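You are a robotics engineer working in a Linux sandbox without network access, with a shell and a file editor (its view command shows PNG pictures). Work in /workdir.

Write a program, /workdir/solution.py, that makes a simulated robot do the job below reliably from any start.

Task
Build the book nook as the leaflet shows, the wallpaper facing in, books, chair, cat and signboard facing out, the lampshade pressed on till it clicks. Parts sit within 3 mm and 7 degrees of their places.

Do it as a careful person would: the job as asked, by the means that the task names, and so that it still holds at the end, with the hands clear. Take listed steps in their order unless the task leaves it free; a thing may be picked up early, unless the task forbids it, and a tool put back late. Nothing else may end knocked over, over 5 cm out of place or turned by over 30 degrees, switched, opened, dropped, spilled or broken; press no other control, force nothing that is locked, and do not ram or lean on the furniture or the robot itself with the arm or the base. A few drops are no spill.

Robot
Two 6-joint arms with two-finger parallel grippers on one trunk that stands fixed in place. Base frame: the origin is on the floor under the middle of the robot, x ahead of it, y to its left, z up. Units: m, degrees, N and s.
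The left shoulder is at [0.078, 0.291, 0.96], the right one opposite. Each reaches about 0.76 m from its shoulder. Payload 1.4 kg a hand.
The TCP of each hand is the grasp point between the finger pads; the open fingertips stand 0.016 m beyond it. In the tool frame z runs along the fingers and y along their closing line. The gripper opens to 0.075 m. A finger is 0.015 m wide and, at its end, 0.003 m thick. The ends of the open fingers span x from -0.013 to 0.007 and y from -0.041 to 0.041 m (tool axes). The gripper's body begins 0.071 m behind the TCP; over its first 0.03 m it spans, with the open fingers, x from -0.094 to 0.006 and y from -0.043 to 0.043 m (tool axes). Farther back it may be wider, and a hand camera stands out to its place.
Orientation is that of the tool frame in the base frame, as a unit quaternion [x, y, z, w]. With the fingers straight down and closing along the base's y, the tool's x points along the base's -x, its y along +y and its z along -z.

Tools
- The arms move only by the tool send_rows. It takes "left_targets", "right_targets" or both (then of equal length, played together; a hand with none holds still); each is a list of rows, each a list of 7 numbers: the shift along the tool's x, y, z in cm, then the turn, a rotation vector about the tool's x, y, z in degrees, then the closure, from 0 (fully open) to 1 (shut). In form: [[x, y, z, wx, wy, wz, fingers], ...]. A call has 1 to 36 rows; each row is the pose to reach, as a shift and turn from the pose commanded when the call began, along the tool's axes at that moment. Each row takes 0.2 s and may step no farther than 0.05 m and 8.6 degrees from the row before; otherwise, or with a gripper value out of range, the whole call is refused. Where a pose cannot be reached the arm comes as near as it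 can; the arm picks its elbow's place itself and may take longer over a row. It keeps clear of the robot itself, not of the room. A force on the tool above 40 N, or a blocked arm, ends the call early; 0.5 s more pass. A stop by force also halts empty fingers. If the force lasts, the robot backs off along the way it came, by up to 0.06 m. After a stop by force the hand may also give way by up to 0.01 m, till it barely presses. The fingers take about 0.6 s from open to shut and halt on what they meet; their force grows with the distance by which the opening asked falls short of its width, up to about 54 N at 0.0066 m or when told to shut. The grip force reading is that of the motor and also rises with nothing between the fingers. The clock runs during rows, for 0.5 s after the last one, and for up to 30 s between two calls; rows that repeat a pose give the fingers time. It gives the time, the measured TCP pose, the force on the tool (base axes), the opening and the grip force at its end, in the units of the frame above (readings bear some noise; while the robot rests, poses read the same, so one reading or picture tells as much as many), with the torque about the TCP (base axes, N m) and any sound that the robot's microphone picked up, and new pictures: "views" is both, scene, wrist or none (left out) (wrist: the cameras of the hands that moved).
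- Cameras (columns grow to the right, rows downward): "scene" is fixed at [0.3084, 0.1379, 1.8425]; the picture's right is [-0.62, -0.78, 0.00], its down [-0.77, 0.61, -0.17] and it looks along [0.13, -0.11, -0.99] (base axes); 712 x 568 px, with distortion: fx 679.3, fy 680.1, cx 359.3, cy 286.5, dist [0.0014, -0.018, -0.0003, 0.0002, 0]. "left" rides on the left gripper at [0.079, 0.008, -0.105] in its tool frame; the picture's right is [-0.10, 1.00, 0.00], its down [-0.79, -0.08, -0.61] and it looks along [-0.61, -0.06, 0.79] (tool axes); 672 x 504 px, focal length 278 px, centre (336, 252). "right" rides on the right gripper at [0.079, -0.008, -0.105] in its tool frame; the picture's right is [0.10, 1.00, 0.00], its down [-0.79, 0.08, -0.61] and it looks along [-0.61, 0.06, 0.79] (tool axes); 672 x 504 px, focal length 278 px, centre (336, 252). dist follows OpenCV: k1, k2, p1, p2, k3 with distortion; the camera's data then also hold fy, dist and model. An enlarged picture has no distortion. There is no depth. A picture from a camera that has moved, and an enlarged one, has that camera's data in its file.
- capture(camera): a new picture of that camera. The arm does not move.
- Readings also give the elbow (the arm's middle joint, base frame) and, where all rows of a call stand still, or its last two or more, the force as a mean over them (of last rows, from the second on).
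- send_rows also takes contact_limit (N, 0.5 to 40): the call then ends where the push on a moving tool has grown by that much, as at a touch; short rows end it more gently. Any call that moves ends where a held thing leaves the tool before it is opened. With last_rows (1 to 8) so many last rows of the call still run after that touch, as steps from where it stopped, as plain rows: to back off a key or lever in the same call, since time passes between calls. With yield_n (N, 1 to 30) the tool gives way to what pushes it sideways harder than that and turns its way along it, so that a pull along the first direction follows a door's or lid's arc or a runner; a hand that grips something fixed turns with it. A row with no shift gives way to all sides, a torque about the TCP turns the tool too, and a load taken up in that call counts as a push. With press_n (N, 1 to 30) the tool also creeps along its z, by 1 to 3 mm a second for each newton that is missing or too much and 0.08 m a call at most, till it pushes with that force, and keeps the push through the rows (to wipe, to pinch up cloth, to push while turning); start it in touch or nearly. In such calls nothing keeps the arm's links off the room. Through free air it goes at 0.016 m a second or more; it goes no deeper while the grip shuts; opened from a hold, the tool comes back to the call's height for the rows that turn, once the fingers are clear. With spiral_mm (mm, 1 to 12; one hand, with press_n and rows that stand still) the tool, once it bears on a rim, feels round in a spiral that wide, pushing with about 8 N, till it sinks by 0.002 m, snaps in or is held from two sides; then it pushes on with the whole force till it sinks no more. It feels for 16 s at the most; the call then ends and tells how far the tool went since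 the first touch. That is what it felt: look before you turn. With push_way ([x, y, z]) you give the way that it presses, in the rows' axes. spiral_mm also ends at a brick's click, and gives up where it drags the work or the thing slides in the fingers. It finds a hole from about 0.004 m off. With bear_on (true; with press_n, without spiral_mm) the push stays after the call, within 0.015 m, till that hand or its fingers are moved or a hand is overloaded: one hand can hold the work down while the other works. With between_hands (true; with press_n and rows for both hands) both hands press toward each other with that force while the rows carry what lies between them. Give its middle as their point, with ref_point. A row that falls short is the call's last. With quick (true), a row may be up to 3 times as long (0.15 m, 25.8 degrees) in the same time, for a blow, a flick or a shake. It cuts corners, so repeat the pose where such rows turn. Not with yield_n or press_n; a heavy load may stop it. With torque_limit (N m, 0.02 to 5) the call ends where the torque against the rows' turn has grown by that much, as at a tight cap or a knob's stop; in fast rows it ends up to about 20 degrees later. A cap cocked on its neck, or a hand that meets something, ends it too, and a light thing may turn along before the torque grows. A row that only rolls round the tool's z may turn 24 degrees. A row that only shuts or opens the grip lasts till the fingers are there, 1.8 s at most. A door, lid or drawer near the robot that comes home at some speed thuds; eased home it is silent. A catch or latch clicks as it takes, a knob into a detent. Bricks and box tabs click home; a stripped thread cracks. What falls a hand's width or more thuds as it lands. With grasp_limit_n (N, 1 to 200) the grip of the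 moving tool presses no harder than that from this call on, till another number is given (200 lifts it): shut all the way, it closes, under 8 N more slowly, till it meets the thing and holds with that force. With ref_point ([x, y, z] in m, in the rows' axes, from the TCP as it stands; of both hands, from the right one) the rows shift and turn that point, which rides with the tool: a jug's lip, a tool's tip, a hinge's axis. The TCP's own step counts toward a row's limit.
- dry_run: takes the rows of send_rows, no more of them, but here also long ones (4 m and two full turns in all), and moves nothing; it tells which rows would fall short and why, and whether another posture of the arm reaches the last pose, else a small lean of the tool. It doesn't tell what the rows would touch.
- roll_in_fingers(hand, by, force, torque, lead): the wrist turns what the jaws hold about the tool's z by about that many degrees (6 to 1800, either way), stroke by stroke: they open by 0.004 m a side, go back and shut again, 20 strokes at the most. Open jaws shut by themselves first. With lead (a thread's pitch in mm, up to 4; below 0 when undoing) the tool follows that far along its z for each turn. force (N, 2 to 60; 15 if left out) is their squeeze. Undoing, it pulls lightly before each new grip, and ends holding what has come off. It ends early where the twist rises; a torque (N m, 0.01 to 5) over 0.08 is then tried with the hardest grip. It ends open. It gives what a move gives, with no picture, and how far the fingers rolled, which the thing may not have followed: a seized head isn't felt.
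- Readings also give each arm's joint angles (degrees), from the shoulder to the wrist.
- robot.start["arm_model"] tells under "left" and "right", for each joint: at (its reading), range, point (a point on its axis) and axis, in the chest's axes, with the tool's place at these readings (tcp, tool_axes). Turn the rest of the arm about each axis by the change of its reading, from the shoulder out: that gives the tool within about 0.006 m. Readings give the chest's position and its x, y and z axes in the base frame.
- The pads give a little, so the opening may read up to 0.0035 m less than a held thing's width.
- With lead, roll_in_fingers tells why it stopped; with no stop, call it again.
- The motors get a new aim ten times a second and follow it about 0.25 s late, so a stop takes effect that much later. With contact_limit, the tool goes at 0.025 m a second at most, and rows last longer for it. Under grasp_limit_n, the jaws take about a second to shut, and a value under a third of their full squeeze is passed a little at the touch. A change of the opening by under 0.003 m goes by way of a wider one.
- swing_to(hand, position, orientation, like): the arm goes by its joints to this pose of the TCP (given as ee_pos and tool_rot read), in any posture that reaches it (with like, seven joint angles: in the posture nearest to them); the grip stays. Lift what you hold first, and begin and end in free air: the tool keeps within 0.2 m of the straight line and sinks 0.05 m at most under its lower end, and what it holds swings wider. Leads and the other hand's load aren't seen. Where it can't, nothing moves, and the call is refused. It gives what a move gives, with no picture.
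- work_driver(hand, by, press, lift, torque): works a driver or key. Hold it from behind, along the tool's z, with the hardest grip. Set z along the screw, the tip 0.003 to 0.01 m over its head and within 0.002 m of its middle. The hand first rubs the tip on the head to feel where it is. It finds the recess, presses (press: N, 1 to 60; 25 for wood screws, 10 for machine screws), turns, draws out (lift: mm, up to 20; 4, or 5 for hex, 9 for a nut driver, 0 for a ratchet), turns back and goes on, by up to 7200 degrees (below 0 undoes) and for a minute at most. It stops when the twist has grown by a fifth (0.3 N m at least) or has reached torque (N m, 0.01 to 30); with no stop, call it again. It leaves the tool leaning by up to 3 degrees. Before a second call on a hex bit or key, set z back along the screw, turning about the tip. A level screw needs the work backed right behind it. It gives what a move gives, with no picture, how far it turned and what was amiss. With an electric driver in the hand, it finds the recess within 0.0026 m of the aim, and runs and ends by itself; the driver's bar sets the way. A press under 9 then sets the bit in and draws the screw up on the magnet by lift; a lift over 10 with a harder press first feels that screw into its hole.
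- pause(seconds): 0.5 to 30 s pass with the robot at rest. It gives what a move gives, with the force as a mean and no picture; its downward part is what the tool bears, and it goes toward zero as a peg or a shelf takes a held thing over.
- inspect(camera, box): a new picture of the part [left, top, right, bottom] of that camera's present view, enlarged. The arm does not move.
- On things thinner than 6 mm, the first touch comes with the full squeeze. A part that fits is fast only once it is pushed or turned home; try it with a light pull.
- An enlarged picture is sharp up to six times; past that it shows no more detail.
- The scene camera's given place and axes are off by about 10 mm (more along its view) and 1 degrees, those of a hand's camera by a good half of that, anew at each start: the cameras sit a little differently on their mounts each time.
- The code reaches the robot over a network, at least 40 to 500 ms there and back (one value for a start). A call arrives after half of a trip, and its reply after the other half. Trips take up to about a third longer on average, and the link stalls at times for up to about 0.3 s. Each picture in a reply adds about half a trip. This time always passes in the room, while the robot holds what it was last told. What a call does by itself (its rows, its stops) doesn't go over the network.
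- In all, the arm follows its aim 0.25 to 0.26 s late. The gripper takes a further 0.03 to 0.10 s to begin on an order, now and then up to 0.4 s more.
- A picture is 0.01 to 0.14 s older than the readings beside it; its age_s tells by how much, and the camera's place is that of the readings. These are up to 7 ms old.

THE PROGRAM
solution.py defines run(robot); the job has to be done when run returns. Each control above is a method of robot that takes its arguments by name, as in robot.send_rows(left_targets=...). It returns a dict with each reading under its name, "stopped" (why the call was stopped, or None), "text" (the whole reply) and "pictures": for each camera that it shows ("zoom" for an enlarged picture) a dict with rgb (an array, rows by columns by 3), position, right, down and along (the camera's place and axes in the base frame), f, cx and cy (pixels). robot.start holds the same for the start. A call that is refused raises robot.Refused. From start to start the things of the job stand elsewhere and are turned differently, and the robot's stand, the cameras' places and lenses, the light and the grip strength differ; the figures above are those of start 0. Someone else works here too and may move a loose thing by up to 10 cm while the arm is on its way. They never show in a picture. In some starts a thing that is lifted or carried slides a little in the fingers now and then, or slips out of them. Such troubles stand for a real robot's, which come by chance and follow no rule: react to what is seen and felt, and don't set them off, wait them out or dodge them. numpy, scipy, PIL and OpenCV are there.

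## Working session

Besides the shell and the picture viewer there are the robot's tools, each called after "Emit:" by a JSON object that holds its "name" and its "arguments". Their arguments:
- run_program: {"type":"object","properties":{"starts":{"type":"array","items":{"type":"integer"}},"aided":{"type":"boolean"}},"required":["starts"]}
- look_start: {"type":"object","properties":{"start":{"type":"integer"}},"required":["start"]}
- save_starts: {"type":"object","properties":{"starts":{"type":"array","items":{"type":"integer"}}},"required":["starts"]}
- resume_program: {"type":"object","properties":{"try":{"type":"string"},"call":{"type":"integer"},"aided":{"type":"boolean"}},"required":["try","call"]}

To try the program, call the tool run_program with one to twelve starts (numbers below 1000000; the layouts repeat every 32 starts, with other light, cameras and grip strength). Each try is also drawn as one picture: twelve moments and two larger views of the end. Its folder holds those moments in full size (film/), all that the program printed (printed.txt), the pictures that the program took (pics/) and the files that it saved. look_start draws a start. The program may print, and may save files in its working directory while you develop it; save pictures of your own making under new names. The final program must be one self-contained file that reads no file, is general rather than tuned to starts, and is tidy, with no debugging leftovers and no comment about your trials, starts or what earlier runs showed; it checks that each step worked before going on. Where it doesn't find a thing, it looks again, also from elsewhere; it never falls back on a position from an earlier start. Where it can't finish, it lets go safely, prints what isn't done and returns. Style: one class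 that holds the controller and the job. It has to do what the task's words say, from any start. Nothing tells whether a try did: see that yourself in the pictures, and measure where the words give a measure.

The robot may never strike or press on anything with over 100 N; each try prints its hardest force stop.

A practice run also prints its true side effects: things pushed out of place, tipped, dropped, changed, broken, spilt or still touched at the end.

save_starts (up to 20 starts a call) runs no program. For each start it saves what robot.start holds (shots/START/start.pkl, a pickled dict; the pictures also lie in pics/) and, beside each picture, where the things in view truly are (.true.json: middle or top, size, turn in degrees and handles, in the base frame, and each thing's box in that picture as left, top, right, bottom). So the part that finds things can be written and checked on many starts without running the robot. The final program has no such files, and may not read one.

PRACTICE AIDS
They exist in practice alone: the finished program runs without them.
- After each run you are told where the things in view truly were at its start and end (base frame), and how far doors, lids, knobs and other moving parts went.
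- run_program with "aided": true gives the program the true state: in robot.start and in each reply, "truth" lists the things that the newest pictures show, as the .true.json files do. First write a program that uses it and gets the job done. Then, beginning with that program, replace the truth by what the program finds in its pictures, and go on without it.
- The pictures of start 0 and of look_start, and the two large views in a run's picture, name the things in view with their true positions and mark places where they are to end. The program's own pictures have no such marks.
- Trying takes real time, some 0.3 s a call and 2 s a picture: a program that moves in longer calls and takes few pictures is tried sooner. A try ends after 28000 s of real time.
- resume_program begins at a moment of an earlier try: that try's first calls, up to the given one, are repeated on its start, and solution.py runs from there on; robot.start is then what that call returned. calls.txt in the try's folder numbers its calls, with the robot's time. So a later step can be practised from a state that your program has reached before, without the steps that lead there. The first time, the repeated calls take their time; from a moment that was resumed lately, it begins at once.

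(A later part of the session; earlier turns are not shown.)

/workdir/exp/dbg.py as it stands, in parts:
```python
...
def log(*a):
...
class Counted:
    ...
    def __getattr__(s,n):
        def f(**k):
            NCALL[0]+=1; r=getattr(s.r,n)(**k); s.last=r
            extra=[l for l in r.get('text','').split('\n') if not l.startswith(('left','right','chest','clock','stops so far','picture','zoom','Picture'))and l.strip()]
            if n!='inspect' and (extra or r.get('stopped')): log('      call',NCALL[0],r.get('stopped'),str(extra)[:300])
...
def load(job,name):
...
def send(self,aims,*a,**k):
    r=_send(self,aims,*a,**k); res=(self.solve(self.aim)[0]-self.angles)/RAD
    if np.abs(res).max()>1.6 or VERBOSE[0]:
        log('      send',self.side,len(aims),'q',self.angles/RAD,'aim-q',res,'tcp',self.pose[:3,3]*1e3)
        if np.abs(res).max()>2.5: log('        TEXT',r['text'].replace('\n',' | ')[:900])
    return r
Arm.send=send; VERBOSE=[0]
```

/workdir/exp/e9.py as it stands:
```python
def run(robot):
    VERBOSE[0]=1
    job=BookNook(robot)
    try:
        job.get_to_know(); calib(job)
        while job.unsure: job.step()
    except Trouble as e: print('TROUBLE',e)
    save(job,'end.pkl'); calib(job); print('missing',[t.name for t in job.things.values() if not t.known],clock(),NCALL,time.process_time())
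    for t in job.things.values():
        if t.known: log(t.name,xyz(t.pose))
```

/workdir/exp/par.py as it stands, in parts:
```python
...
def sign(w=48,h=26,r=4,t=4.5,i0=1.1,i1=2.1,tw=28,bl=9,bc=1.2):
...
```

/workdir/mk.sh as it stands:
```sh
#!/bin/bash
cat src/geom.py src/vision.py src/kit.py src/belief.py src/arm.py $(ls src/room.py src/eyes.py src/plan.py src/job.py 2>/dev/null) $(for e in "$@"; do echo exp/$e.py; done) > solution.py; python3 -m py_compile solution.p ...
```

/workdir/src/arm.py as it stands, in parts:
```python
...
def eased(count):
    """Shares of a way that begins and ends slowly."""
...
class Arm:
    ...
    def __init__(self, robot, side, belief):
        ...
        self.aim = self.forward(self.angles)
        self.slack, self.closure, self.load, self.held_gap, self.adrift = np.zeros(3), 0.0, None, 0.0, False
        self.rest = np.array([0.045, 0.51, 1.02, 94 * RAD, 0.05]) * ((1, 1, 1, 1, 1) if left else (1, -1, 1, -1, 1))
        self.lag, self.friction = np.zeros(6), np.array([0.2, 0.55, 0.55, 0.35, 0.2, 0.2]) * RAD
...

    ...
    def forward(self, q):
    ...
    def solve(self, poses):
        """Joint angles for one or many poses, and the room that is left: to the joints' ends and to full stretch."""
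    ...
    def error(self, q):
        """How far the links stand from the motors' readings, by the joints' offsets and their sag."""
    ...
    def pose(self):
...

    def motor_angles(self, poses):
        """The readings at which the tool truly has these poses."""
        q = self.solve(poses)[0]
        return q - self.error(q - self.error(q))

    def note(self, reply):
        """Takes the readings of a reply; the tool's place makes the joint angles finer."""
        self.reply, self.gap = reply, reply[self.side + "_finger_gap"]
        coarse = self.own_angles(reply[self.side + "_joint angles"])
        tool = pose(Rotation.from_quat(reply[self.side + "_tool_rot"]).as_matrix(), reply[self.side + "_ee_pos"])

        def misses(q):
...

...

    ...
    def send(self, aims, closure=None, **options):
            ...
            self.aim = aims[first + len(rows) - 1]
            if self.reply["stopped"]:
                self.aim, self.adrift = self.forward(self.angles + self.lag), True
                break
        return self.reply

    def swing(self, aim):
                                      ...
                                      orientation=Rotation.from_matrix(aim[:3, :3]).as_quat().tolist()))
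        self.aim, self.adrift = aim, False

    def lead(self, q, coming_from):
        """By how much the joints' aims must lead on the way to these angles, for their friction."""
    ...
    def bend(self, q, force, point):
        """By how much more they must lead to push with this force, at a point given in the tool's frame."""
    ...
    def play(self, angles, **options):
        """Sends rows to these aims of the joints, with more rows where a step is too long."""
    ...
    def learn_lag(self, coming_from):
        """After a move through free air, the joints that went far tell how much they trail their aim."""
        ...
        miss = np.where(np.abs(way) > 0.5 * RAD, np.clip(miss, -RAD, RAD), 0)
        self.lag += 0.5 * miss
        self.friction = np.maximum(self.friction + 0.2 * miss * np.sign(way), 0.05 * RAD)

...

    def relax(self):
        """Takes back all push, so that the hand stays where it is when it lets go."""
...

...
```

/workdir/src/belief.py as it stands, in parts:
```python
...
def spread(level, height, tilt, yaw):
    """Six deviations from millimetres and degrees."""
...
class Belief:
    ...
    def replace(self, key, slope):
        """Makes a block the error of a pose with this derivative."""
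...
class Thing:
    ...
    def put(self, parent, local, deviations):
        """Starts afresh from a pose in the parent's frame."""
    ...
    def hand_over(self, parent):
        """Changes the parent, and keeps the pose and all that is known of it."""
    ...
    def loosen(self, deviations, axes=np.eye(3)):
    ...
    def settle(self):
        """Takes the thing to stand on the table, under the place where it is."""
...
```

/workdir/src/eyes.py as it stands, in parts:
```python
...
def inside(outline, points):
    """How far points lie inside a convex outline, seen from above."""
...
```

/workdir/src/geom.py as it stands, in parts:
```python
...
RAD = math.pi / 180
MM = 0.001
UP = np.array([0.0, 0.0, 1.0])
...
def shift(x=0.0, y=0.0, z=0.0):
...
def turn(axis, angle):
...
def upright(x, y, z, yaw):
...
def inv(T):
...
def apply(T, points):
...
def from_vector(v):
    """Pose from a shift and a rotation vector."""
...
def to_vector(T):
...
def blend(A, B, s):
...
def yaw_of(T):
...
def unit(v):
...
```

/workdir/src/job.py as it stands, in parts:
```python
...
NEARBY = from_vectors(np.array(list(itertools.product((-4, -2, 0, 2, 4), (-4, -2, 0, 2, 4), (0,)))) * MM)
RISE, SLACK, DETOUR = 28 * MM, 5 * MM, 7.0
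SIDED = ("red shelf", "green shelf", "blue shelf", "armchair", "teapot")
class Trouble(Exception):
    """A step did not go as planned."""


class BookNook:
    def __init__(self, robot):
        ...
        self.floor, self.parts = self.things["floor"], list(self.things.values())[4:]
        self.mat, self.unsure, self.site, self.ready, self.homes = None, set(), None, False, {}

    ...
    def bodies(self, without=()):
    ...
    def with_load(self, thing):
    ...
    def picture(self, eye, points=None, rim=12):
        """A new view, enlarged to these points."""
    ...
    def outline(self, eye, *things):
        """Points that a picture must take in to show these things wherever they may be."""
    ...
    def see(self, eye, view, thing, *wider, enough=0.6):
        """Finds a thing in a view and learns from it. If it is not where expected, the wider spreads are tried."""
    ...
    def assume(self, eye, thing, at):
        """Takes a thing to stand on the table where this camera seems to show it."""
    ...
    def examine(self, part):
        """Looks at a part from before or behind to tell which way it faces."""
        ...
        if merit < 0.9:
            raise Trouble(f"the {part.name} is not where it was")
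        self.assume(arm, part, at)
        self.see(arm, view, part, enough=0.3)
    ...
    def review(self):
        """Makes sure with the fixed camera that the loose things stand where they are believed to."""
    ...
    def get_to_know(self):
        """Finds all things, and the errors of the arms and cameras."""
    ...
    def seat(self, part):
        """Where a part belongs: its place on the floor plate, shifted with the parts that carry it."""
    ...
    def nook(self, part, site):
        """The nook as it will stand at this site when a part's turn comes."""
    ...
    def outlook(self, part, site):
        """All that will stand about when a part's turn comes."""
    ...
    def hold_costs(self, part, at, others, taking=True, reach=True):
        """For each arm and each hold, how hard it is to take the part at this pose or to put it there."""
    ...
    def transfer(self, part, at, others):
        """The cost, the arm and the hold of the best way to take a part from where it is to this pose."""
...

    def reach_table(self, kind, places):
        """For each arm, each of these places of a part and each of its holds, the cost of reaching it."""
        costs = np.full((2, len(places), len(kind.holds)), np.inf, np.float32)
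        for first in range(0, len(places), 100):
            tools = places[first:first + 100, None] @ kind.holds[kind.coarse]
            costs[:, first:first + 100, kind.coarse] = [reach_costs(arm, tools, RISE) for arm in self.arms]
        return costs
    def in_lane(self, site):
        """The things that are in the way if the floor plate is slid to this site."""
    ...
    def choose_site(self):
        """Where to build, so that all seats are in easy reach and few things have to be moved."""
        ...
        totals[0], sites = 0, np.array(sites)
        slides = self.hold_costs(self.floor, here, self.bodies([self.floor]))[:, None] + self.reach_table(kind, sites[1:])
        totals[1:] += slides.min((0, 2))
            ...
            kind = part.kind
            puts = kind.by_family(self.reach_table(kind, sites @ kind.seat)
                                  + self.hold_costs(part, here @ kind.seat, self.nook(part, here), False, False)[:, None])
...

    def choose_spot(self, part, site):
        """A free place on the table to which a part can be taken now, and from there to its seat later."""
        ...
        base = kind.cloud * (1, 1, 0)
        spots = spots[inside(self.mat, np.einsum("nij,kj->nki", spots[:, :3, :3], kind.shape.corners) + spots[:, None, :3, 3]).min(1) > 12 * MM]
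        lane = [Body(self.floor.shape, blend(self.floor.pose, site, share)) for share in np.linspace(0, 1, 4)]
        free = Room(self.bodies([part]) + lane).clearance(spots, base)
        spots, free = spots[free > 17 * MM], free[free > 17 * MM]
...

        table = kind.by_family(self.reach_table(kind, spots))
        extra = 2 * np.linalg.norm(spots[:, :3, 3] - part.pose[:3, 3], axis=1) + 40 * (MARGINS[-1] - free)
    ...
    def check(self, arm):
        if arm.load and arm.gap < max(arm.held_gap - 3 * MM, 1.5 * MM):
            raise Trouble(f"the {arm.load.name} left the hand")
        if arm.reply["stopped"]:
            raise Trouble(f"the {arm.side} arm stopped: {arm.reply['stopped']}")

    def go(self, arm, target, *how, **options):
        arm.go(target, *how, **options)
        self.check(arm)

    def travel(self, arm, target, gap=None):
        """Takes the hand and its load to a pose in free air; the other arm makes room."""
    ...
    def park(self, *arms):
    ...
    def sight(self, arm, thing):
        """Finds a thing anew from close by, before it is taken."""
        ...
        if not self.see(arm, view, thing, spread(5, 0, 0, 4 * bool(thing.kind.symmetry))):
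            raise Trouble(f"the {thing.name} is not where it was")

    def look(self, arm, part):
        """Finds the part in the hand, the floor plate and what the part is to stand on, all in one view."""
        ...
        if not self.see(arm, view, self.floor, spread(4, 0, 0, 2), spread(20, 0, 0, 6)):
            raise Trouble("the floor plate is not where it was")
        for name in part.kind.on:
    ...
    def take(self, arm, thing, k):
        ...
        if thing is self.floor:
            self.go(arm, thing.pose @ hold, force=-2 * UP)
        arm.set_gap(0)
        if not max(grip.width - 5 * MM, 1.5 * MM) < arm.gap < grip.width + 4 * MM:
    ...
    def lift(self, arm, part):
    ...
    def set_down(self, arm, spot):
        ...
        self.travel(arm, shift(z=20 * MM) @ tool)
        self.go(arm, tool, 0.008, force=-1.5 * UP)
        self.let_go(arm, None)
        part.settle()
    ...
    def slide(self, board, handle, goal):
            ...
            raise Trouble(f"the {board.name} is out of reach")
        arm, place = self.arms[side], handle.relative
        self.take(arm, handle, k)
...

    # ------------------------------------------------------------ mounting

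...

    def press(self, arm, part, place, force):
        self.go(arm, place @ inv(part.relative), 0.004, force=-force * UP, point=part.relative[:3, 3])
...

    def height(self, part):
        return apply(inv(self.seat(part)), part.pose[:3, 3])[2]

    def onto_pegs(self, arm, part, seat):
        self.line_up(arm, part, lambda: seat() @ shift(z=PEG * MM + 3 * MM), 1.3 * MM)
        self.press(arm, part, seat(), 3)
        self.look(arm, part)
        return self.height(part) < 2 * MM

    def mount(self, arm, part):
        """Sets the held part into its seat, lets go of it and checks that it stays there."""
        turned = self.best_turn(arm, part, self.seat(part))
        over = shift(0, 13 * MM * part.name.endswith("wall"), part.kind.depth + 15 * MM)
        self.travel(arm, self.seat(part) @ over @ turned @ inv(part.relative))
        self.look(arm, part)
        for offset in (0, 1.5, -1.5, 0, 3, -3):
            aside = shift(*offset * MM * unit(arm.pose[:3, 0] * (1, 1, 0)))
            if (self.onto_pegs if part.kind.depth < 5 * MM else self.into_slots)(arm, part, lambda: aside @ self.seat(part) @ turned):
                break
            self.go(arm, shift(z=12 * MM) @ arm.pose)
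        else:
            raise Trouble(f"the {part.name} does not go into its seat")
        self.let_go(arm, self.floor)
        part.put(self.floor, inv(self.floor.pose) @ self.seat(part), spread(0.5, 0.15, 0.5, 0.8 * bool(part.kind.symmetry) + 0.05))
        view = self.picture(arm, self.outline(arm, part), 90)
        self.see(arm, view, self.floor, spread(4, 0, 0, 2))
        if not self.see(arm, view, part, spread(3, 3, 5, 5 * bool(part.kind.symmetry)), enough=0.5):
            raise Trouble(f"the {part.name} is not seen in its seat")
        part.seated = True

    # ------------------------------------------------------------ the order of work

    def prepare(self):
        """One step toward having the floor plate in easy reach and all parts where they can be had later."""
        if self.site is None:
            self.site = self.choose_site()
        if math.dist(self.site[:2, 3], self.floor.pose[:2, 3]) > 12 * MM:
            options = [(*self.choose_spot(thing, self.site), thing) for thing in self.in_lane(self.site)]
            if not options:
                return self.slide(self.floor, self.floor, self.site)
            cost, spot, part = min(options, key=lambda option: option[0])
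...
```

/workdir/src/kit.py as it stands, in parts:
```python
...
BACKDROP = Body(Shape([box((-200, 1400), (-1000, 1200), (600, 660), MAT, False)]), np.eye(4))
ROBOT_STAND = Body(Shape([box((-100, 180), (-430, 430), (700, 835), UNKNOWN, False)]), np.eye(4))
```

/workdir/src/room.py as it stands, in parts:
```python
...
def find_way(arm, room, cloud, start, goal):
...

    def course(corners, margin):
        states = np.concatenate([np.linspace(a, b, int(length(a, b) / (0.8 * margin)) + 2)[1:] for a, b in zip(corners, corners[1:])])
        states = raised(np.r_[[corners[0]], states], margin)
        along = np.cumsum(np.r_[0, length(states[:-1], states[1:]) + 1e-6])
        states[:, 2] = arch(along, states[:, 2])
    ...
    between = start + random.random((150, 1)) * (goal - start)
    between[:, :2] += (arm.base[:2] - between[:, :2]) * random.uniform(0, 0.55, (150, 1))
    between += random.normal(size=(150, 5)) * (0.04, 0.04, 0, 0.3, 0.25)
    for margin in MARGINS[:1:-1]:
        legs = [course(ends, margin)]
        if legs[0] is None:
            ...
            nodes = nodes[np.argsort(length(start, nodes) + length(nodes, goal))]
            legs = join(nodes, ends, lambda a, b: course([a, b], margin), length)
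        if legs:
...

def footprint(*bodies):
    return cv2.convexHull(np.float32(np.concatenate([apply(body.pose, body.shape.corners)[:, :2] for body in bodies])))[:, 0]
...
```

```bash
cd /workdir && python3 - <<'E'
def sub(path,a,b,cnt=1):
    s=open(path).read(); assert s.count(a)>=1,(path,a); open(path,'w').write(s.replace(a,b) if cnt==0 else s.replace(a,b,cnt))
def between(path,a,b,new):
    s=open(path).read(); i=s.index(a); j=s.index(b,i) if b else len(s); open(path,'w').write(s[:i]+new+s[j:])
sub('src/kit.py','ROBOT_STAND = Body(Shape([box((-100, 180), (-430, 430), (700, 835), UNKNOWN, False)]), np.eye(4))',
'''ROBOT_STAND = Body(Shape([box((-100, 175), (-430, 430), (700, 850), UNKNOWN, False)]
                         + [lathe([(102, 850), (102, 1250)], UNKNOWN, (60, y), 12, False) for y in (-300, 300)]), np.eye(4))''')
A='src/arm.py'
sub(A,'0.045, 0.51, 1.02','0.045, 0.535, 1.02')
between(A,'    def motor_angles','    def note(','''    def motor_angles(self, poses):
        """The readings at which the tool will truly have these poses, if it goes there from where it is."""
        values, slop = self.belief[self.side + " joints"], self.belief[self.side + " slop"]
        q = self.solve(shift(*-values[12:]) @ poses)[0]
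        q = q - self.error(q - self.error(q))
        q -= slop * np.exp(-np.abs(q - self.angles) / (2 * RAD))
        step = (q - self.angles)[..., [0, 4, 5]] - values[9:12] * self.slack
        q[..., [0, 4, 5]] -= values[9:12] * np.clip(self.slack + step / (0.1 * RAD), -1, 1)
        return q

''')
sub(A,'''            if self.reply["stopped"]:
                self.aim, self.adrift = self.forward(self.angles + self.lag), True
                break
        return self.reply''','''            self.hitch = self.reply["stopped"] or ("out of reach" in self.reply["text"] and "out of reach")
            if self.hitch:
                self.aim, self.adrift = self.forward(self.angles + self.lag), True
                break
        return not self.hitch''')
sub(A,"self.held_gap, self.adrift = np.zeros(3), 0.0, None, 0.0, False","self.held_gap = np.zeros(3), 0.0, None, 0.0\n        self.hitch, self.adrift = None, False")
sub(A,'''        self.aim, self.adrift = aim, False''','''        self.aim, self.hitch, self.adrift = aim, None, False''')
sub(A,'''        self.lag += 0.5 * miss
        self.friction = np.maximum(self.friction + 0.2 * miss * np.sign(way), 0.05 * RAD)''','''        self.lag = np.clip(self.lag + 0.4 * miss, -0.8 * RAD, 0.8 * RAD)
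        self.friction = np.clip(self.friction + 0.15 * miss * np.sign(way), 0.1 * RAD, RAD)''')
between(A,'    def go(self','    def relax(','''    def go(self, target, step=0.012):
        """A straight move through free air to a true pose."""
        start, here = self.angles, self.pose
        way = to_vector(inv(here) @ target)
        shares = eased(2 + math.ceil(max(np.linalg.norm(way[:3]) / step, np.linalg.norm(way[3:]) / (4 * RAD))))
        angles = self.motor_angles(np.array([blend(here, target, share) for share in np.r_[0, shares]]))
        if self.play(angles + self.lead(angles[-1], start)):
            self.learn_lag(start)

    def follow(self, states, **options):
        """Goes through free air along these states, one in each row."""
        angles = np.r_[[self.angles], self.motor_angles(poses_of(states))]
        before = angles[np.maximum(np.arange(len(angles)) - 2, 0)]
        if self.play((angles + self.lead(angles, before))[1:], **options):
            self.learn_lag(before[-1])

    def push(self, stations, point, step):
        """Goes through true poses, each with the force that a point, given in the tool's frame, is to bear down with."""
        poses, forces = [self.pose], [np.zeros(3)]
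        for target, force in stations:
            here, felt = poses[-1], forces[-1]
            turned = np.linalg.norm(to_vector(inv(here) @ target)[3:])
            count = math.ceil(max(math.dist(apply(here, point), apply(target, point)) / step, 0.06 * turned / step,
                                  math.dist(felt, force) / 3, 1))
            poses += [blend(here, target, (k + 1) / count) for k in range(count)]
            forces += [felt + (force - felt) * (k + 1) / count for k in range(count)]
        angles, deeper = (self.motor_angles(shift(z=-depth) @ np.array(poses)) for depth in (0, 1.5 * MM))
        before = angles[np.maximum(np.arange(len(angles)) - 2, 0)] + angles - deeper
        self.play(angles + self.lead(angles, before) + [self.bend(q, force, point) for q, force in zip(angles, forces)])

''')
R='src/room.py'
sub(R,'''    def course(corners, margin):
        states = np.concatenate([np.linspace(a, b, int(length(a, b) / (0.8 * margin)) + 2)[1:] for a, b in zip(corners, corners[1:])])
        states = raised(np.r_[[corners[0]], states], margin)
''','''    def course(a, b, margin):
        states = np.linspace(a, b, int(length(a, b) / (0.7 * margin)) + 2)
        out = np.array([a, b])[:, :2] - arm.base[:2]
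        radius, azimuth = (np.linspace(*pair, len(states)) for pair in (np.hypot(*out.T), np.arctan2(*out.T[::-1])))
        states[:, :2] = arm.base[:2] + radius[:, None] * np.c_[np.cos(azimuth), np.sin(azimuth)]
        states = raised(states, margin)
''')
sub(R,'legs = [course(ends, margin)]','legs = [course(start, goal, margin)]')
sub(R,'lambda a, b: course([a, b], margin)','functools.partial(course, margin=margin)')
sub(R,'random.uniform(0, 0.55, (150, 1))','random.uniform(-0.3, 0.55, (150, 1))')

J='src/job.py'
sub(J,'''    """A step did not go as planned."""
''','''    """A step did not go as planned; perhaps a thing has to be searched for anew."""

    def __init__(self, text, lost=None):
        super().__init__(text)
        self.lost = lost
''')
sub(J,"self.mat, self.unsure, self.site, self.ready, self.homes = None, set(), None, False, {}","self.rack, self.mat, self.unsure = self.things[\"wall rack\"], None, set()\n        self.site, self.home, self.ready = None, None, False")
sub(J,'''            raise Trouble(f"the {part.name} is not where it was")
        self.assume(arm, part, at)''','''            raise Trouble(f"the {part.name} is not where it was", part)
        self.assume(arm, part, at)''')
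sub(J,'''        lane = [Body(self.floor.shape, blend(self.floor.pose, site, share)) for share in np.linspace(0, 1, 4)]
''','''        lane = [Body(board.shape, blend(board.pose, goal, share)) for share in np.linspace(0, 1, 4)
                for board, goal in ((self.floor, site), (self.rack, self.home))]
''')
sub(J,'''    def choose_spot(self''','''    def choose_berth(self, berths):
        """The one of these poses to slide the wall rack to, so that its walls and the parts around it can be had."""
        rack, walls = self.rack, self.with_load(self.rack)[1:]
        standing = self.bodies([rack] + walls)
        room = Room(standing + [Body(self.floor.shape, self.site)])
        least = min(4 * MM, room.clearance(rack.pose[None], rack.kind.cloud)[0])
        berths = berths[inside(self.mat, corners_at(berths, rack.shape)).min(1) > 10 * MM]
        for share in np.linspace(1, 0, 8, endpoint=False):
            on_way = np.array([blend(rack.pose, berth, share) for berth in berths]).reshape(-1, 4, 4)
            berths = berths[room.clearance(on_way, rack.kind.cloud) >= (least if share < 1 else 8 * MM)]
        handle = self.things["clock wall"]
        slides = (self.hold_costs(handle, handle.pose, self.bodies([handle]))[:, None]
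                  + self.reach_table(handle.kind, berths @ handle.relative, handle.kind.coarse | ~handle.kind.square))
        ways = np.array([np.linalg.norm(to_vector(inv(rack.pose) @ berth) * (10, 10, 0, 0, 0, 1.5)) for berth in berths])
        costs = np.r_[0 if len(walls) > 1 else np.inf, 4 + np.minimum(slides.min((0, 2)), 3 * DETOUR) + ways]
        berths = np.r_[[rack.pose], berths]
        for wall in walls:
            kind = wall.kind
            puts = kind.by_family(self.hold_costs(wall, self.site @ kind.seat, self.nook(wall, self.site), False))
            takes = kind.by_family(self.reach_table(kind, berths @ wall.relative, kind.coarse) + kind.costs / 2)
            costs += np.minimum((takes + puts[:, None]).min((0, 2)), 10 * DETOUR)
        near = [part for part in self.parts if not part.seated and part not in walls and len(walls) > 1
                and math.dist(part.pose[:3, 3], rack.pose[:3, 3]) < 0.25]

        def total(k):
            there = [Body(one.shape, berths[k] @ inv(rack.pose) @ one.pose) for one in [rack] + walls]
            return costs[k] + sum(min(self.hold_costs(part, part.pose, self.bodies([rack, part] + walls) + there).min(),
                                      4 * DETOUR) for part in near)

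        order, tried = list(np.argsort(costs)), []
        while order and len(tried) < 7:
            tried.append(order[0])
            order = [k for k in order if math.dist(berths[k][:3, 3], berths[tried[-1]][:3, 3]) > 45 * MM]
        return berths[min(tried, key=total)]

    def choose_spot(self''')
sub(J,'''    def reach_table(self, kind, places):
        """For each arm, each of these places of a part and each of its holds, the cost of reaching it."""''','''    def reach_table(self, kind, places, some):
        """For each arm, each of these places of a part and some of its holds, the cost of reaching it."""''')
sub(J,'''kind.holds[kind.coarse]
            costs[:, first:first + 100, kind.coarse] =''','''kind.holds[some]
            costs[:, first:first + 100, some] =''')
sub(J,'self.reach_table(kind, sites[1:])','self.reach_table(kind, sites[1:], kind.coarse)')
sub(J,'self.reach_table(kind, sites @ kind.seat)','self.reach_table(kind, sites @ kind.seat, kind.coarse)')
sub(J,'self.reach_table(kind, spots)','self.reach_table(kind, spots, kind.coarse)')
sub(J,'''inside(self.mat, np.einsum("nij,kj->nki", spots[:, :3, :3], kind.shape.corners) + spots[:, None, :3, 3])''','inside(self.mat, corners_at(spots, kind.shape))')
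sub(R,'def footprint(','''def corners_at(poses, shape):
    return np.einsum("nij,kj->nki", poses[:, :3, :3], shape.corners) + poses[:, None, :3, 3]


def around(at, xs, ys, angles):
    """Poses that are shifted and turned from this one, by millimetres and degrees."""
    return np.array([shift(x * MM, y * MM) @ at @ turn(2, angle * RAD) for x in xs for y in ys for angle in angles])


def footprint(''')
sub(J,'''            raise Trouble(f"the {arm.load.name} left the hand")
        if arm.reply["stopped"]:
            raise Trouble(f"the {arm.side} arm stopped: {arm.reply['stopped']}")

    def go(self, arm, target, *how, **options):
        arm.go(target, *how, **options)
        self.check(arm)
''','''            part, arm.load = arm.load, None
            raise Trouble(f"the {part.name} left the hand", part)
        if arm.hitch:
            raise Trouble(f"the {arm.side} arm stopped: {arm.hitch}")

    def go(self, arm, target, step=0.012):
        arm.go(target, step)
        self.check(arm)

    def push(self, arm, thing, stations, point=(0, 0, 0), step=0.003):
        """Takes a held thing through poses, pressing down on each with a force at a point of the thing."""
        arm.push([(at @ inv(thing.relative), -force * UP) for at, force in stations], apply(thing.relative, point), step)
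        self.check(arm)
''')
sub(J,'''            raise Trouble(f"the {thing.name} is not where it was")

    def look''','''            raise Trouble(f"the {thing.name} is not where it was", thing)

    def look''')
sub(J,'raise Trouble("the floor plate is not where it was")','raise Trouble("the floor plate is not where it was", self.floor)')
sub(J,'''            self.go(arm, thing.pose @ hold, force=-2 * UP)
''','''            arm.push([(thing.pose @ hold, -2 * UP)], TIP, 0.003)
''')
sub(J,'''        self.go(arm, tool, 0.008, force=-1.5 * UP)
''','''        self.push(arm, part, [(tool @ part.relative, 1.5)], step=0.005)
''')
between(J,'        arm, place = self.arms[side], handle.relative','    # ------------------------------------------------------------ mounting','''        arm, place, aim = self.arms[side], handle.relative, goal
        self.take(arm, handle, k)
        if handle is not board:
            board.put(arm, handle.relative @ inv(place), spread(2, 1, 1, 1))
        for _ in range(3):
            self.push(arm, board, [(board.pose, 1), (aim, 1)], step=0.006)
            board.loosen(spread(3, 1, 1.5, 2))
            if not self.see(arm, self.picture(arm, self.outline(arm, board)), board, spread(20, 0, 0, 8)):
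                break
            miss = to_vector(inv(board.pose) @ goal) * (1, 1, 0, 0, 0, 1)
            if np.linalg.norm(miss[:2]) < 6 * MM and abs(miss[5]) < 4 * RAD:
                break
            aim = aim @ from_vector(np.clip(miss, -spread(20, 0, 0, 8), spread(20, 0, 0, 8)))
        board.hand_over(None)
        self.let_go(arm, None if handle is board else board)
        board.settle()
        if handle is not board:
            handle.put(board, place, spread(0.4, 0.2, 1, 0.3))
        self.sight(arm, board)

''')
between(J,'    def press(self',None,'''    def height(self, part):
        return apply(inv(self.seat(part)), part.pose[:3, 3])[2]

    def onto_pegs(self, arm, part, seat):
        """Lowers a part over its pegs."""
        self.line_up(arm, part, lambda: seat() @ shift(z=PEG * MM + 3 * MM), 1.3 * MM)
        self.push(arm, part, [(seat(), 3)])

    def into_slots(self, arm, part, seat):
        """Sets a plate down aslant just short of its slots, draws it across till it drops in, and rights it."""
        side = 1 if part.name.endswith("wall") else -1

        def at(across, height, slant, swing=0.0):
            return (seat() @ shift(0, side * across * MM, (height - TAB) * MM) @ turn(2, swing * RAD)
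                    @ turn(0, -side * slant * RAD) @ shift(z=TAB * MM))

        self.line_up(arm, part, lambda: at(-1.6, TAB + 3, 6), 1.3 * MM)
        self.push(arm, part, [(at(-1.6, 7, 6), 0.5), (at(3, 6, 6), 1), (at(5, 5, 6, 2), 1), (at(6, 5, 6, -2), 1),
                              (at(4, 3, 3, 2), 1.5), (at(2, 1, 0, -1), 2), (at(0, 0, -0.5), 4), (at(0, 0, 0), 4)],
                  (0, 0, -TAB * MM), 1.2 * MM)

    def onto_tabs(self, arm, part, seat):
        """Draws the low end of a slanting beam over one wall's tab, and then the other end over the other's."""
        def at(along, height, slant):
            return seat() @ shift((along - 75) * MM, 0, height * MM) @ turn(1, -slant * RAD) @ shift(75 * MM)

        self.line_up(arm, part, lambda: at(-2, 11, 3), 1.3 * MM)
        self.push(arm, part, [(at(-2, 6, 3), 0.5), (at(6, 3, 3), 1), (at(3, 2, 0), 1.5), (at(-8, 2, -1), 1.5),
                              (at(3, 0, 0), 3), (at(0, 0, 0), 4)], step=1.2 * MM)

    def click(self, arm, part):
        """Presses the lampshade harder and harder till it clicks."""
        for force in (7, 12, 18, 25):
            if "click" not in arm.reply["text"]:
                self.push(arm, part, [(part.pose, force)])
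        return "click" in arm.reply["text"]

    def mount(self, arm, part):
        """Sets the held part into its seat and lets go of it."""
        turned = self.best_turn(arm, part, self.seat(part))
        over = shift(0, 13 * MM * part.name.endswith("wall"), part.kind.depth + 15 * MM)
        way = self.into_slots if part.name in RACKED else self.onto_tabs if part.name.endswith("beam") else self.onto_pegs
        self.travel(arm, self.seat(part) @ over @ turned @ inv(part.relative))
        self.look(arm, part)
        for offset in (0, 0, 1.5, -1.5, 0, 3, -3):
            aside = shift(*offset * MM * unit(arm.pose[:3, 0] * (1, 1, 0)))
            way(arm, part, lambda: aside @ self.seat(part) @ turned)
            clicked = part.name == "lampshade" and self.click(arm, part)
            self.floor.loosen(spread(0.4, 0, 0, 0.2))
            self.look(arm, part)
            if clicked or part.name != "lampshade" and self.height(part) < 0.45 * part.kind.depth:
                self.let_go(arm, self.floor)
                return self.approve(arm, part)
            self.go(arm, shift(z=12 * MM) @ arm.pose)
        raise Trouble(f"the {part.name} does not go into its seat")

    def approve(self, arm, part):
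        """Checks that a part has stayed in its seat."""
        free = bool(part.kind.symmetry)
        turned = min(part.kind.turns, key=lambda T: abs(yaw_of(inv(part.pose) @ self.seat(part) @ T)))
        part.put(self.floor, inv(self.floor.pose) @ self.seat(part) @ turned, spread(0.5, 0.15, 0.5, 0.8 * free + 0.05))
        view = self.picture(arm, self.outline(arm, part), 90)
        self.see(arm, view, self.floor, spread(4, 0, 0, 2))
        if not self.see(arm, view, part, spread(3, 3, 5, 5 * free), enough=0.5):
            raise Trouble(f"the {part.name} is not seen in its seat", part)
        miss = to_vector(inv(self.floor.pose @ part.kind.seat @ turned) @ part.pose)
        part.seated = np.linalg.norm(miss[:3]) < 2.5 * MM and np.linalg.norm(miss[3:5 + free]) < 5 * RAD

    # ------------------------------------------------------------ the order of work

    def prepare(self):
        """One step toward having the floor plate in easy reach and all parts where they can be had later."""
        if self.site is None:
            self.site = self.choose_site()
        if self.home is None:
            home, berths = self.rack.pose, around(self.rack.pose, range(-120, 41, 20), range(-30, 260, 30), range(-75, 76, 15))
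            berth = self.choose_berth(berths)
            if not np.allclose(berth, home):
                self.slide(self.rack, self.things["clock wall"], berth)
            self.home = home
        if math.dist(self.site[:2, 3], self.floor.pose[:2, 3]) > 12 * MM:
            options = [(*self.choose_spot(thing, self.site), thing) for thing in self.in_lane(self.site)]
            if not options:
                return self.slide(self.floor, self.floor, self.site)
            cost, spot, part = min(options, key=lambda option: option[0])
            if cost == np.inf:
                raise Trouble("there is no room for the floor plate")
            return self.stow(part, spot)
        for part in self.parts:
            if not part.parent and self.hold_costs(part, part.pose, self.outlook(part, self.floor.pose)).min() > DETOUR:
                if self.hold_costs(part, part.pose, self.bodies([part])).min() < DETOUR:
                    return self.stow(part, self.choose_spot(part, self.floor.pose)[1])
        self.ready = True

    def step(self):
        """Does the next thing that has to be done."""
        part = next(part for part in self.parts if not part.seated)
        if isinstance(part.parent, Arm):
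            return self.mount(part.parent, part)
        if self.unsure:
            return self.examine(self.things[min(self.unsure)])
        if not self.ready:
            return self.prepare()
        astray = to_vector(inv(self.home) @ self.rack.pose)
        if part.name == "clock wall" and (np.linalg.norm(astray[:2]) > 38 * MM or abs(astray[5]) > 24 * RAD):
            near = range(-20, 21, 10)
            return self.slide(self.rack, part, self.choose_berth(around(self.home, near, near, range(-18, 19, 6))))
        cost, arm, k = self.transfer(part, self.seat(part), self.bodies([part]))
        if cost > DETOUR + 2 and not part.parent:
            detour, spot = self.choose_spot(part, self.floor.pose)
            if detour + 3 < cost:
                return self.stow(part, spot)
        if cost == np.inf:
            raise Trouble(f"the {part.name} is out of reach")
        self.take(arm, part, k)
        self.lift(arm, part)
        self.mount(arm, part)

    def recover(self, lost):
        """Backs off after a trouble and finds out how things stand."""
        if lost:
            lost.parent, lost.local = None, None
        for arm in self.arms:
            if math.dist(arm.pose[:3, 3], arm.rest[:3]) > 0.06:
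                arm.go(shift(z=20 * MM) @ arm.pose)
        self.review()

    def build(self):
        self.get_to_know()
        troubles, lost = 0, []
        while not all(part.seated for part in self.parts):
            try:
                if lost:
                    self.recover(lost.pop())
                self.step()
            except (Trouble, self.robot.Refused) as trouble:
                troubles, lost = troubles + 1, [getattr(trouble, "lost", None)]
                if troubles > MOST_TROUBLES:
                    raise
        self.park(*self.arms)


def run(robot):
    BookNook(robot).build()
''')
sub(J,'RISE, SLACK, DETOUR = 28 * MM, 5 * MM, 7.0','RISE, SLACK, DETOUR, MOST_TROUBLES = 28 * MM, 5 * MM, 7.0, 4')
E
cat tmp/dry.py
```

```text
# kinematic dry run of the plan with perfect sight
exec(open('/workdir/tmp/new.py').read())
class Kin:
    def __init__(s,n):
        s.start=Scene.__new__(Scene); s.start=pickle.load(open(f'/workdir/shots/{n%32 if n%32<12 else 0}/start.pkl','rb')); s.t=0
class KArm(Arm):
    def note(self,r):
        if not hasattr(self,'reply'): _note(self,r); self.friction*=0
    def send(self,aims,closure=None,**o):
        self.closure=self.closure if closure is None else closure
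        self.aim=aims[-1]; self.angles=self.solve(self.aim)[0]; self.reply={'stopped':None}; self.robot.t+=.2*len(aims)+.7
        self.gap=max(OPEN*(1-self.closure),getattr(self,'width',0)); return self.reply
    def bend(self,*a): return np.zeros(6)
    def learn_lag(self,*a): pass
_note=Arm.note; Arm=KArm
class Dry(BookNook):
    def picture(s,*a,**k): s.pics+=1
    def outline(s,*a): pass
    def see(s,*a,**k): return True
    def into_slots(s,*a): return s.onto_pegs(*a)
    def take(s,arm,thing,k):
        arm.width=0; g=thing.kind.grips[k]; old=arm.set_gap
        def sg(gap,**o): arm.width=g.width; return old(gap)
        arm.set_gap=sg; q,j,st=arm.solve(thing.pose@thing.kind.holds[k]); c=s.hold_costs(thing,thing.pose,s.bodies([thing]))[s.arms.index(arm),k]
        s.line.append(f'{thing.name[:8]} {arm.side[0]} l{LEANS[k%len(LEANS)]:.0f} c{c:.1f}'); super().take(arm,thing,k); del arm.set_gap
    def mount(s,arm,part):
        at=s.seat(part); tool=at@s.best_turn(arm,part,at)@inv(part.relative)
        s.line[-1]+=f'+{reach_costs(arm,tool[None],RISE)[0]:.1f}+{room_costs(arm,tool[None],np.array([arm.gap+.008]),Body(part.shape,at),s.bodies([part]))[0][0]:.1f}'; super().mount(arm,part)
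    def set_down(s,arm,spot): s.line[-1]+=f' STOW{spot[:2,3]}'; super().set_down(arm,spot)
    def slide(s,b,h,goal): a=b.pose; super().slide(b,h,goal); s.line[-1]+=f' SLIDE{a[:2,3]}{yaw_of(a)/RAD:.0f}>{goal[:2,3]}{yaw_of(goal)/RAD:.0f}'
def layout(n):
    L=pickle.load(open(f'/workdir/tmp/lay{n}.pkl','rb')); return L
def dry(n,L):
    job=Dry(Kin(n)); job.pics=0; job.line=[]; job.mat=L['mat']; t0=time.time()
    for name,T in L['poses'].items():
        if name in RACKED: r,x,y=RACKED[name]; job.things[name].put(job.things[r],shift(x*MM,y*MM),spread(1,1,1,1))
        else: job.things[name].put(None,upright(*T[:2,3],TABLE_Z-job.things[name].shape.low[2],yaw_of(T)),spread(1,1,1,1))
    for arm in job.arms: arm.send([poses_of(arm.rest)])
    try:
        for _ in range(60):
            if all(p.seated for p in job.parts): break
            job.step()
        r='ok'
    except Trouble as e: r='FAIL '+str(e)
    return job,f'{n} {r} sim {job.robot.t:.0f}s pics {job.pics} cpu {time.time()-t0:.0f}s'
if __name__=='__main__':
    for n in map(int,sys.argv[1:]):
        job,r=dry(n,layout(n)); print(r,'\n   ',' | '.join(job.line),flush=True)
```

```bash
cd /workdir && python3 - <<'E'
s=open('tmp/dry.py').read()
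s=s.replace("self.reply={'stopped':None};","self.reply={'stopped':None,'text':'click'};").replace("getattr(self,'width',0)); return self.reply","getattr(self,'width',0)); return True")
s=s.replace("    def into_slots(s,*a): return s.onto_pegs(*a)\n","")
s=s.replace("def layout(n):\n","def layout(n):\n    fs=sorted(glob.glob(f'/workdir/runs/*_start{n}/end.pkl'))\n    for f in fs[::-1]:\n        L=pickle.load(open(f,'rb'))['layout']\n        if len(L['poses'])==23 and 'get_to_know ok' in open(f[:-7]+'log.txt').read(): return L\n")
open('tmp/dry.py','w').write(s)
s=open('exp/e9.py').read().replace("    VERBOSE[0]=1\n","").replace("    except Trouble","        log('get_to_know ok')\n    except Trouble")
open('exp/e9.py','w').write(s)
s=open('exp/dbg.py').read()
s=s.replace("if np.abs(res).max()>2.5: log('        TEXT',r['text'].replace('\\n',' | ')[:900])","")
s=s.replace("if not l.startswith(('left','right',","if not l.startswith(('left_','right_','left joints','right joints',")
s=s.replace("if np.abs(res).max()>1.6 or VERBOSE[0]:","if (np.abs(res).max()>2 and not self.load) or VERBOSE[0]:")
open('exp/dbg.py','w').write(s)
E
cat > tmp/pkg.sh <<'E'
#!/bin/bash
# run a python script over numbers on two cores
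s=$1; shift; echo "$@" | tr ' ' '\n' | OMP_NUM_THREADS=1 OPENBLAS_NUM_THREADS=1 xargs -P2 -n1 python3 $s
E
chmod +x tmp/pkg.sh; tmp/pkg.sh tmp/dry.py 33 34 38 41 43 32 2>&1 | cut -c1-1100
```

```text
34 FAIL the wall rack is out of reach sim 2s pics 0 cpu 11s 
    
33 FAIL the wall rack is out of reach sim 2s pics 0 cpu 12s 
    
41 ok sim 549s pics 155 cpu 37s 
    clock wa l l8 c0.3 SLIDE[0.5  0.26]-89>[0.52 0.35]-74 | floor l l15 c0.3 SLIDE[0.52 0.06]-88>[0.5  0.02]-88 | red shel l l22 c1.5+0.1+0.0 | green sh l l30 c0.4 STOW[0.49 0.52] | green sh l l22 c0.6+0.1+0.0 | blue she r l43 c1.1+0.2+0.1 | pot plan r l38 c3.6+0.0+1.1 | lamp sta r l22 c0.1+0.0+0.0 | lampshad r l22 c0.1+0.3+0.0 | armchair r l50 c4.4+0.2+0.2 | footstoo r l22 c0.1+0.3+1.2 | table le r l43 c0.8+0.0+0.2 | table di l l38 c0.5+0.0+0.1 | teapot l l0 c0.3+0.3+0.2 | railing l l15 c0.3+0.2+0.1 | cat l l8 c0.2+0.2+0.1 | window w l l47 c4.0+1.7+0.0 | picture  l l15 c0.3+0.1+0.0 | clock wa l l8 c0.3 SLIDE[0.52 0.35]-74>[0.52 0.28]-95 | clock wa l l38 c1.0+0.2+0.0 | back bea l l47 c1.5+0.6+1.1 | front be l l-15 c1.7 STOW[0.34 0.07] | front be l l22 c0.3+0.2+0.0 | signboar l l22 c1.9+0.2+0.0
38 ok sim 608s pics 157 cpu 39s 
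    clock wa l l8 c1.2 SLIDE[0.56 0.42]-64>[0.56 0.39]-109 | front be l l15 c0.2 STOW[ 0.4  -0.08] | back bea l l15 c0.3 STOW[0.43 0.67] | floor l l15 c0.3 SLIDE[0.56 0.15]-100>[0.44 0.17]-112 | red shel r l38 c0.9 STOW[0.55 0.1 ] | red shel l l15 c0.8+0.3+0.1 | green sh l l50 c1.4+0.5+0.0 | blue she l l30 c1.2+0.9+0.9 | pot plan l l47 c1.3+0.1+1.1 | lamp sta l l15 c0.0+0.0+0.0 | lampshad r l30 c0.3+0.0+0.1 | armchair l l47 c1.3+0.0+2.0 | footstoo l l22 c0.1+0.1+1.2 | table le l l43 c0.8+0.1+0.2 | table di l l38 c0.6+0.0+0.2 | teapot l l30 c0.4+0.2+1.2 | railing l l8 c0.3+0.3+0.0 | cat l l8 c0.3+0.2+0.1 | window w l l38 c2.0+1.2+0.0 | picture  l l0 c2.2+0.9+0.1 | clock wa l l15 c0.2 SLIDE[0.56 0.39]-109>[0.54 0.4 ]-82 | clock wa l l8 c0.3+0.0+0.0 | back bea l l15 c0.1+0.6+1.1 | front be l l15 c0.1+0.3+0.0 | signboar l l8 c0.2+0.3+0.0
43 FAIL the armchair is out of reach sim 252s pics 58 cpu 25s 
    clock wa l l8 c0.6 SLIDE[0.57 0.29]-94>[0.55 0.38]-64 | front be l l8 c1.3 STOW[0.46 0.58] | back bea r l22 c0.3 STOW[ 0.4  -0.11] | floor l l22 c0.3 SLIDE[0.58 0.1 ]-91>[0.42 0.12]-91 | red shel l l43 c1.8+0.1+0.1 | green sh l l47 c1.6+0.1+0.1 | blue she r l47 c2.5+0.3+0.0 | pot plan l l15 c0.1+0.0+0.1 | lamp sta r l30 c0.3+0.0+0.0 | lampshad r l38 c0.6+0.0+0.1
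32 FAIL the window wall is out of reach sim 423s pics 107 cpu 30s 
    clock wa l l15 c0.3 SLIDE[0.57 0.3 ]-102>[0.53 0.36]-87 | front be l l8 c0.2 STOW[0.46 0.55] | floor l l15 c0.2 SLIDE[0.56 0.1 ]-88>[0.5 0.1]-88 | teapot l l38 c1.3 STOW[ 0.4  -0.14] | red shel r l53 c5.1+0.6+0.2 | green sh l l15 c0.5+0.6+0.0 | blue she l l43 c1.5+0.1+0.1 | pot plan l l22 c0.1+0.0+1.1 | lamp sta r l30 c0.3+0.2+0.0 | lampshad r l38 c0.5+0.0+0.0 | armchair l l50 c1.4+0.2+2.0 | footstoo r l30 c0.3+0.0+1.2 | table le r l43 c0.8+0.1+0.2 | table di l l38 c0.9+0.0+0.1 | teapot l l30 c0.4+0.3+1.2 | railing l l8 c0.4+0.2+0.1 | cat l l8 c0.3+0.2+0.1
```

```bash
cd /workdir && cat > tmp/t9.py <<'E'
exec(open('/workdir/tmp/new.py').read())
for n in range(32,44):
    D=pickle.load(open(f'runs/012_start{n}/D.pkl','rb')); tr=D['start']['truth']
    if n==32: print(type(tr), str(tr)[:300])
    items=tr if isinstance(tr,list) else tr['things']
    for t in items:
        if 'clock' in t['name']:
            p=np.array(t['middle'][:2])-(0.06,0.3); a=t['turn']*RAD if 'turn' in t else t['turn_deg']*RAD
            print(n,t['middle'],round(a/RAD),'normal %.3f'%abs(p@(-math.sin(a),math.cos(a))),'along %.3f'%(p@(math.cos(a),math.sin(a))), os.path.exists(f'tmp/lay{n}.pkl') and len(pickle.load(open(f'tmp/lay{n}.pkl','rb'))['poses']))
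E
python3 tmp/t9.py
```

```text
<class 'list'> [{'name': 'model floor', 'centre': [0.563, 0.114, 0.75], 'size': [0.17, 0.14, 0.02], 'yaw': -87.0, 'tilt': 0, 'foot_top_z': [0.74, 0.759]}, {'name': 'model bookshelf', 'centre': [0.689, 0.014, 0.757], 'size': [0.056, 0.02, 0.034], 'yaw': -61.0, 'tilt': 0, 'foot_top_z': [0.74, 0.774]}, {'name': 'modeTraceback (most recent call last):
  File "/workdir/tmp/t9.py", line 8, in <module>
    p=np.array(t['middle'][:2])-(0.06,0.3); a=t['turn']*RAD if 'turn' in t else t['turn_deg']*RAD
               ~^^^^^^^^^^
KeyError: 'middle'
```

```bash
cd /workdir && cat > tmp/t9.py <<'E'
exec(open('/workdir/tmp/new.py').read())
for n in range(32,44):
    D=pickle.load(open(f'runs/012_start{n}/D.pkl','rb')); items=D['start']['truth']; s=''
    for t in items:
        if 'clock' in t['name']:
            p=np.array(t['centre'][:2])-(0.06,0.3); a=t['yaw']*RAD
            s=f"{t['centre']} {round(a/RAD)} normal %.3f along %.3f"%(abs(p@(-math.sin(a),math.cos(a))),p@(math.cos(a),math.sin(a)))
    print(n,s, os.path.exists(f'tmp/lay{n}.pkl') and len(pickle.load(open(f'tmp/lay{n}.pkl','rb'))['poses']), items[0]['centre'],items[0]['yaw'])
job=BookNook(Fake(0)); k=job.things['clock wall'].kind; arm=job.arms[0]
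for d in np.arange(0.49,0.55,0.005):
    T=upright(0.06+d,0.3,0.755,-90*RAD); print(round(d,3),[round(float(reach_costs(arm,T@k.holds,r).min()),1) for r in (RISE,0)],end=' | ')
E
python3 tmp/t9.py
```

```text
32 [0.534, 0.319, 0.813] -102 normal 0.460 along -0.117 23 [0.563, 0.114, 0.75] -87.0
33 [0.575, 0.22, 0.813] -92 normal 0.517 along 0.062 23 [0.587, -0.024, 0.75] -175.0
34 [0.582, 0.292, 0.813] -71 normal 0.491 along 0.178 23 [0.553, 0.094, 0.75] -90.0
35 [0.436, 0.306, 0.813] -78 normal 0.369 along 0.072 23 [0.477, 0.1, 0.75] -179.0
36 [0.464, 0.281, 0.813] -74 normal 0.383 along 0.130 17 [0.509, 0.075, 0.75] 109.0
37 [0.48, 0.235, 0.813] -73 normal 0.383 along 0.185 4 [0.51, 0.029, 0.75] -89.0
38 [0.536, 0.399, 0.813] -65 normal 0.473 along 0.111 23 [0.569, 0.15, 0.75] -101.0
39 [0.452, 0.242, 0.813] -83 normal 0.382 along 0.105 2 [0.547, 0.035, 0.75] -69.0
40 [0.496, 0.368, 0.813] -88 normal 0.438 along -0.053 23 [0.555, 0.121, 0.75] -93.0
41 [0.446, 0.247, 0.813] -89 normal 0.385 along 0.060 23 [0.508, 0.041, 0.75] -87.0
42 [0.521, 0.241, 0.813] -94 normal 0.464 along 0.027 13 [0.51, 0.015, 0.75] -90.0
43 [0.498, 0.309, 0.813] -95 normal 0.436 along -0.047 23 [0.553, 0.11, 0.75] -91.0
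0.49 [inf, 0.6] | 0.495 [inf, 1.2] | 0.5 [inf, 2.1] | 0.505 [inf, 3.5] | 0.51 [inf, inf] | 0.515 [inf, inf] | 0.52 [inf, inf] | 0.525 [inf, inf] | 0.53 [inf, inf] | 0.535 [inf, inf] | 0.54 [inf, inf] | 0.545 [inf, inf] | 0.55 [inf, inf] | 
```

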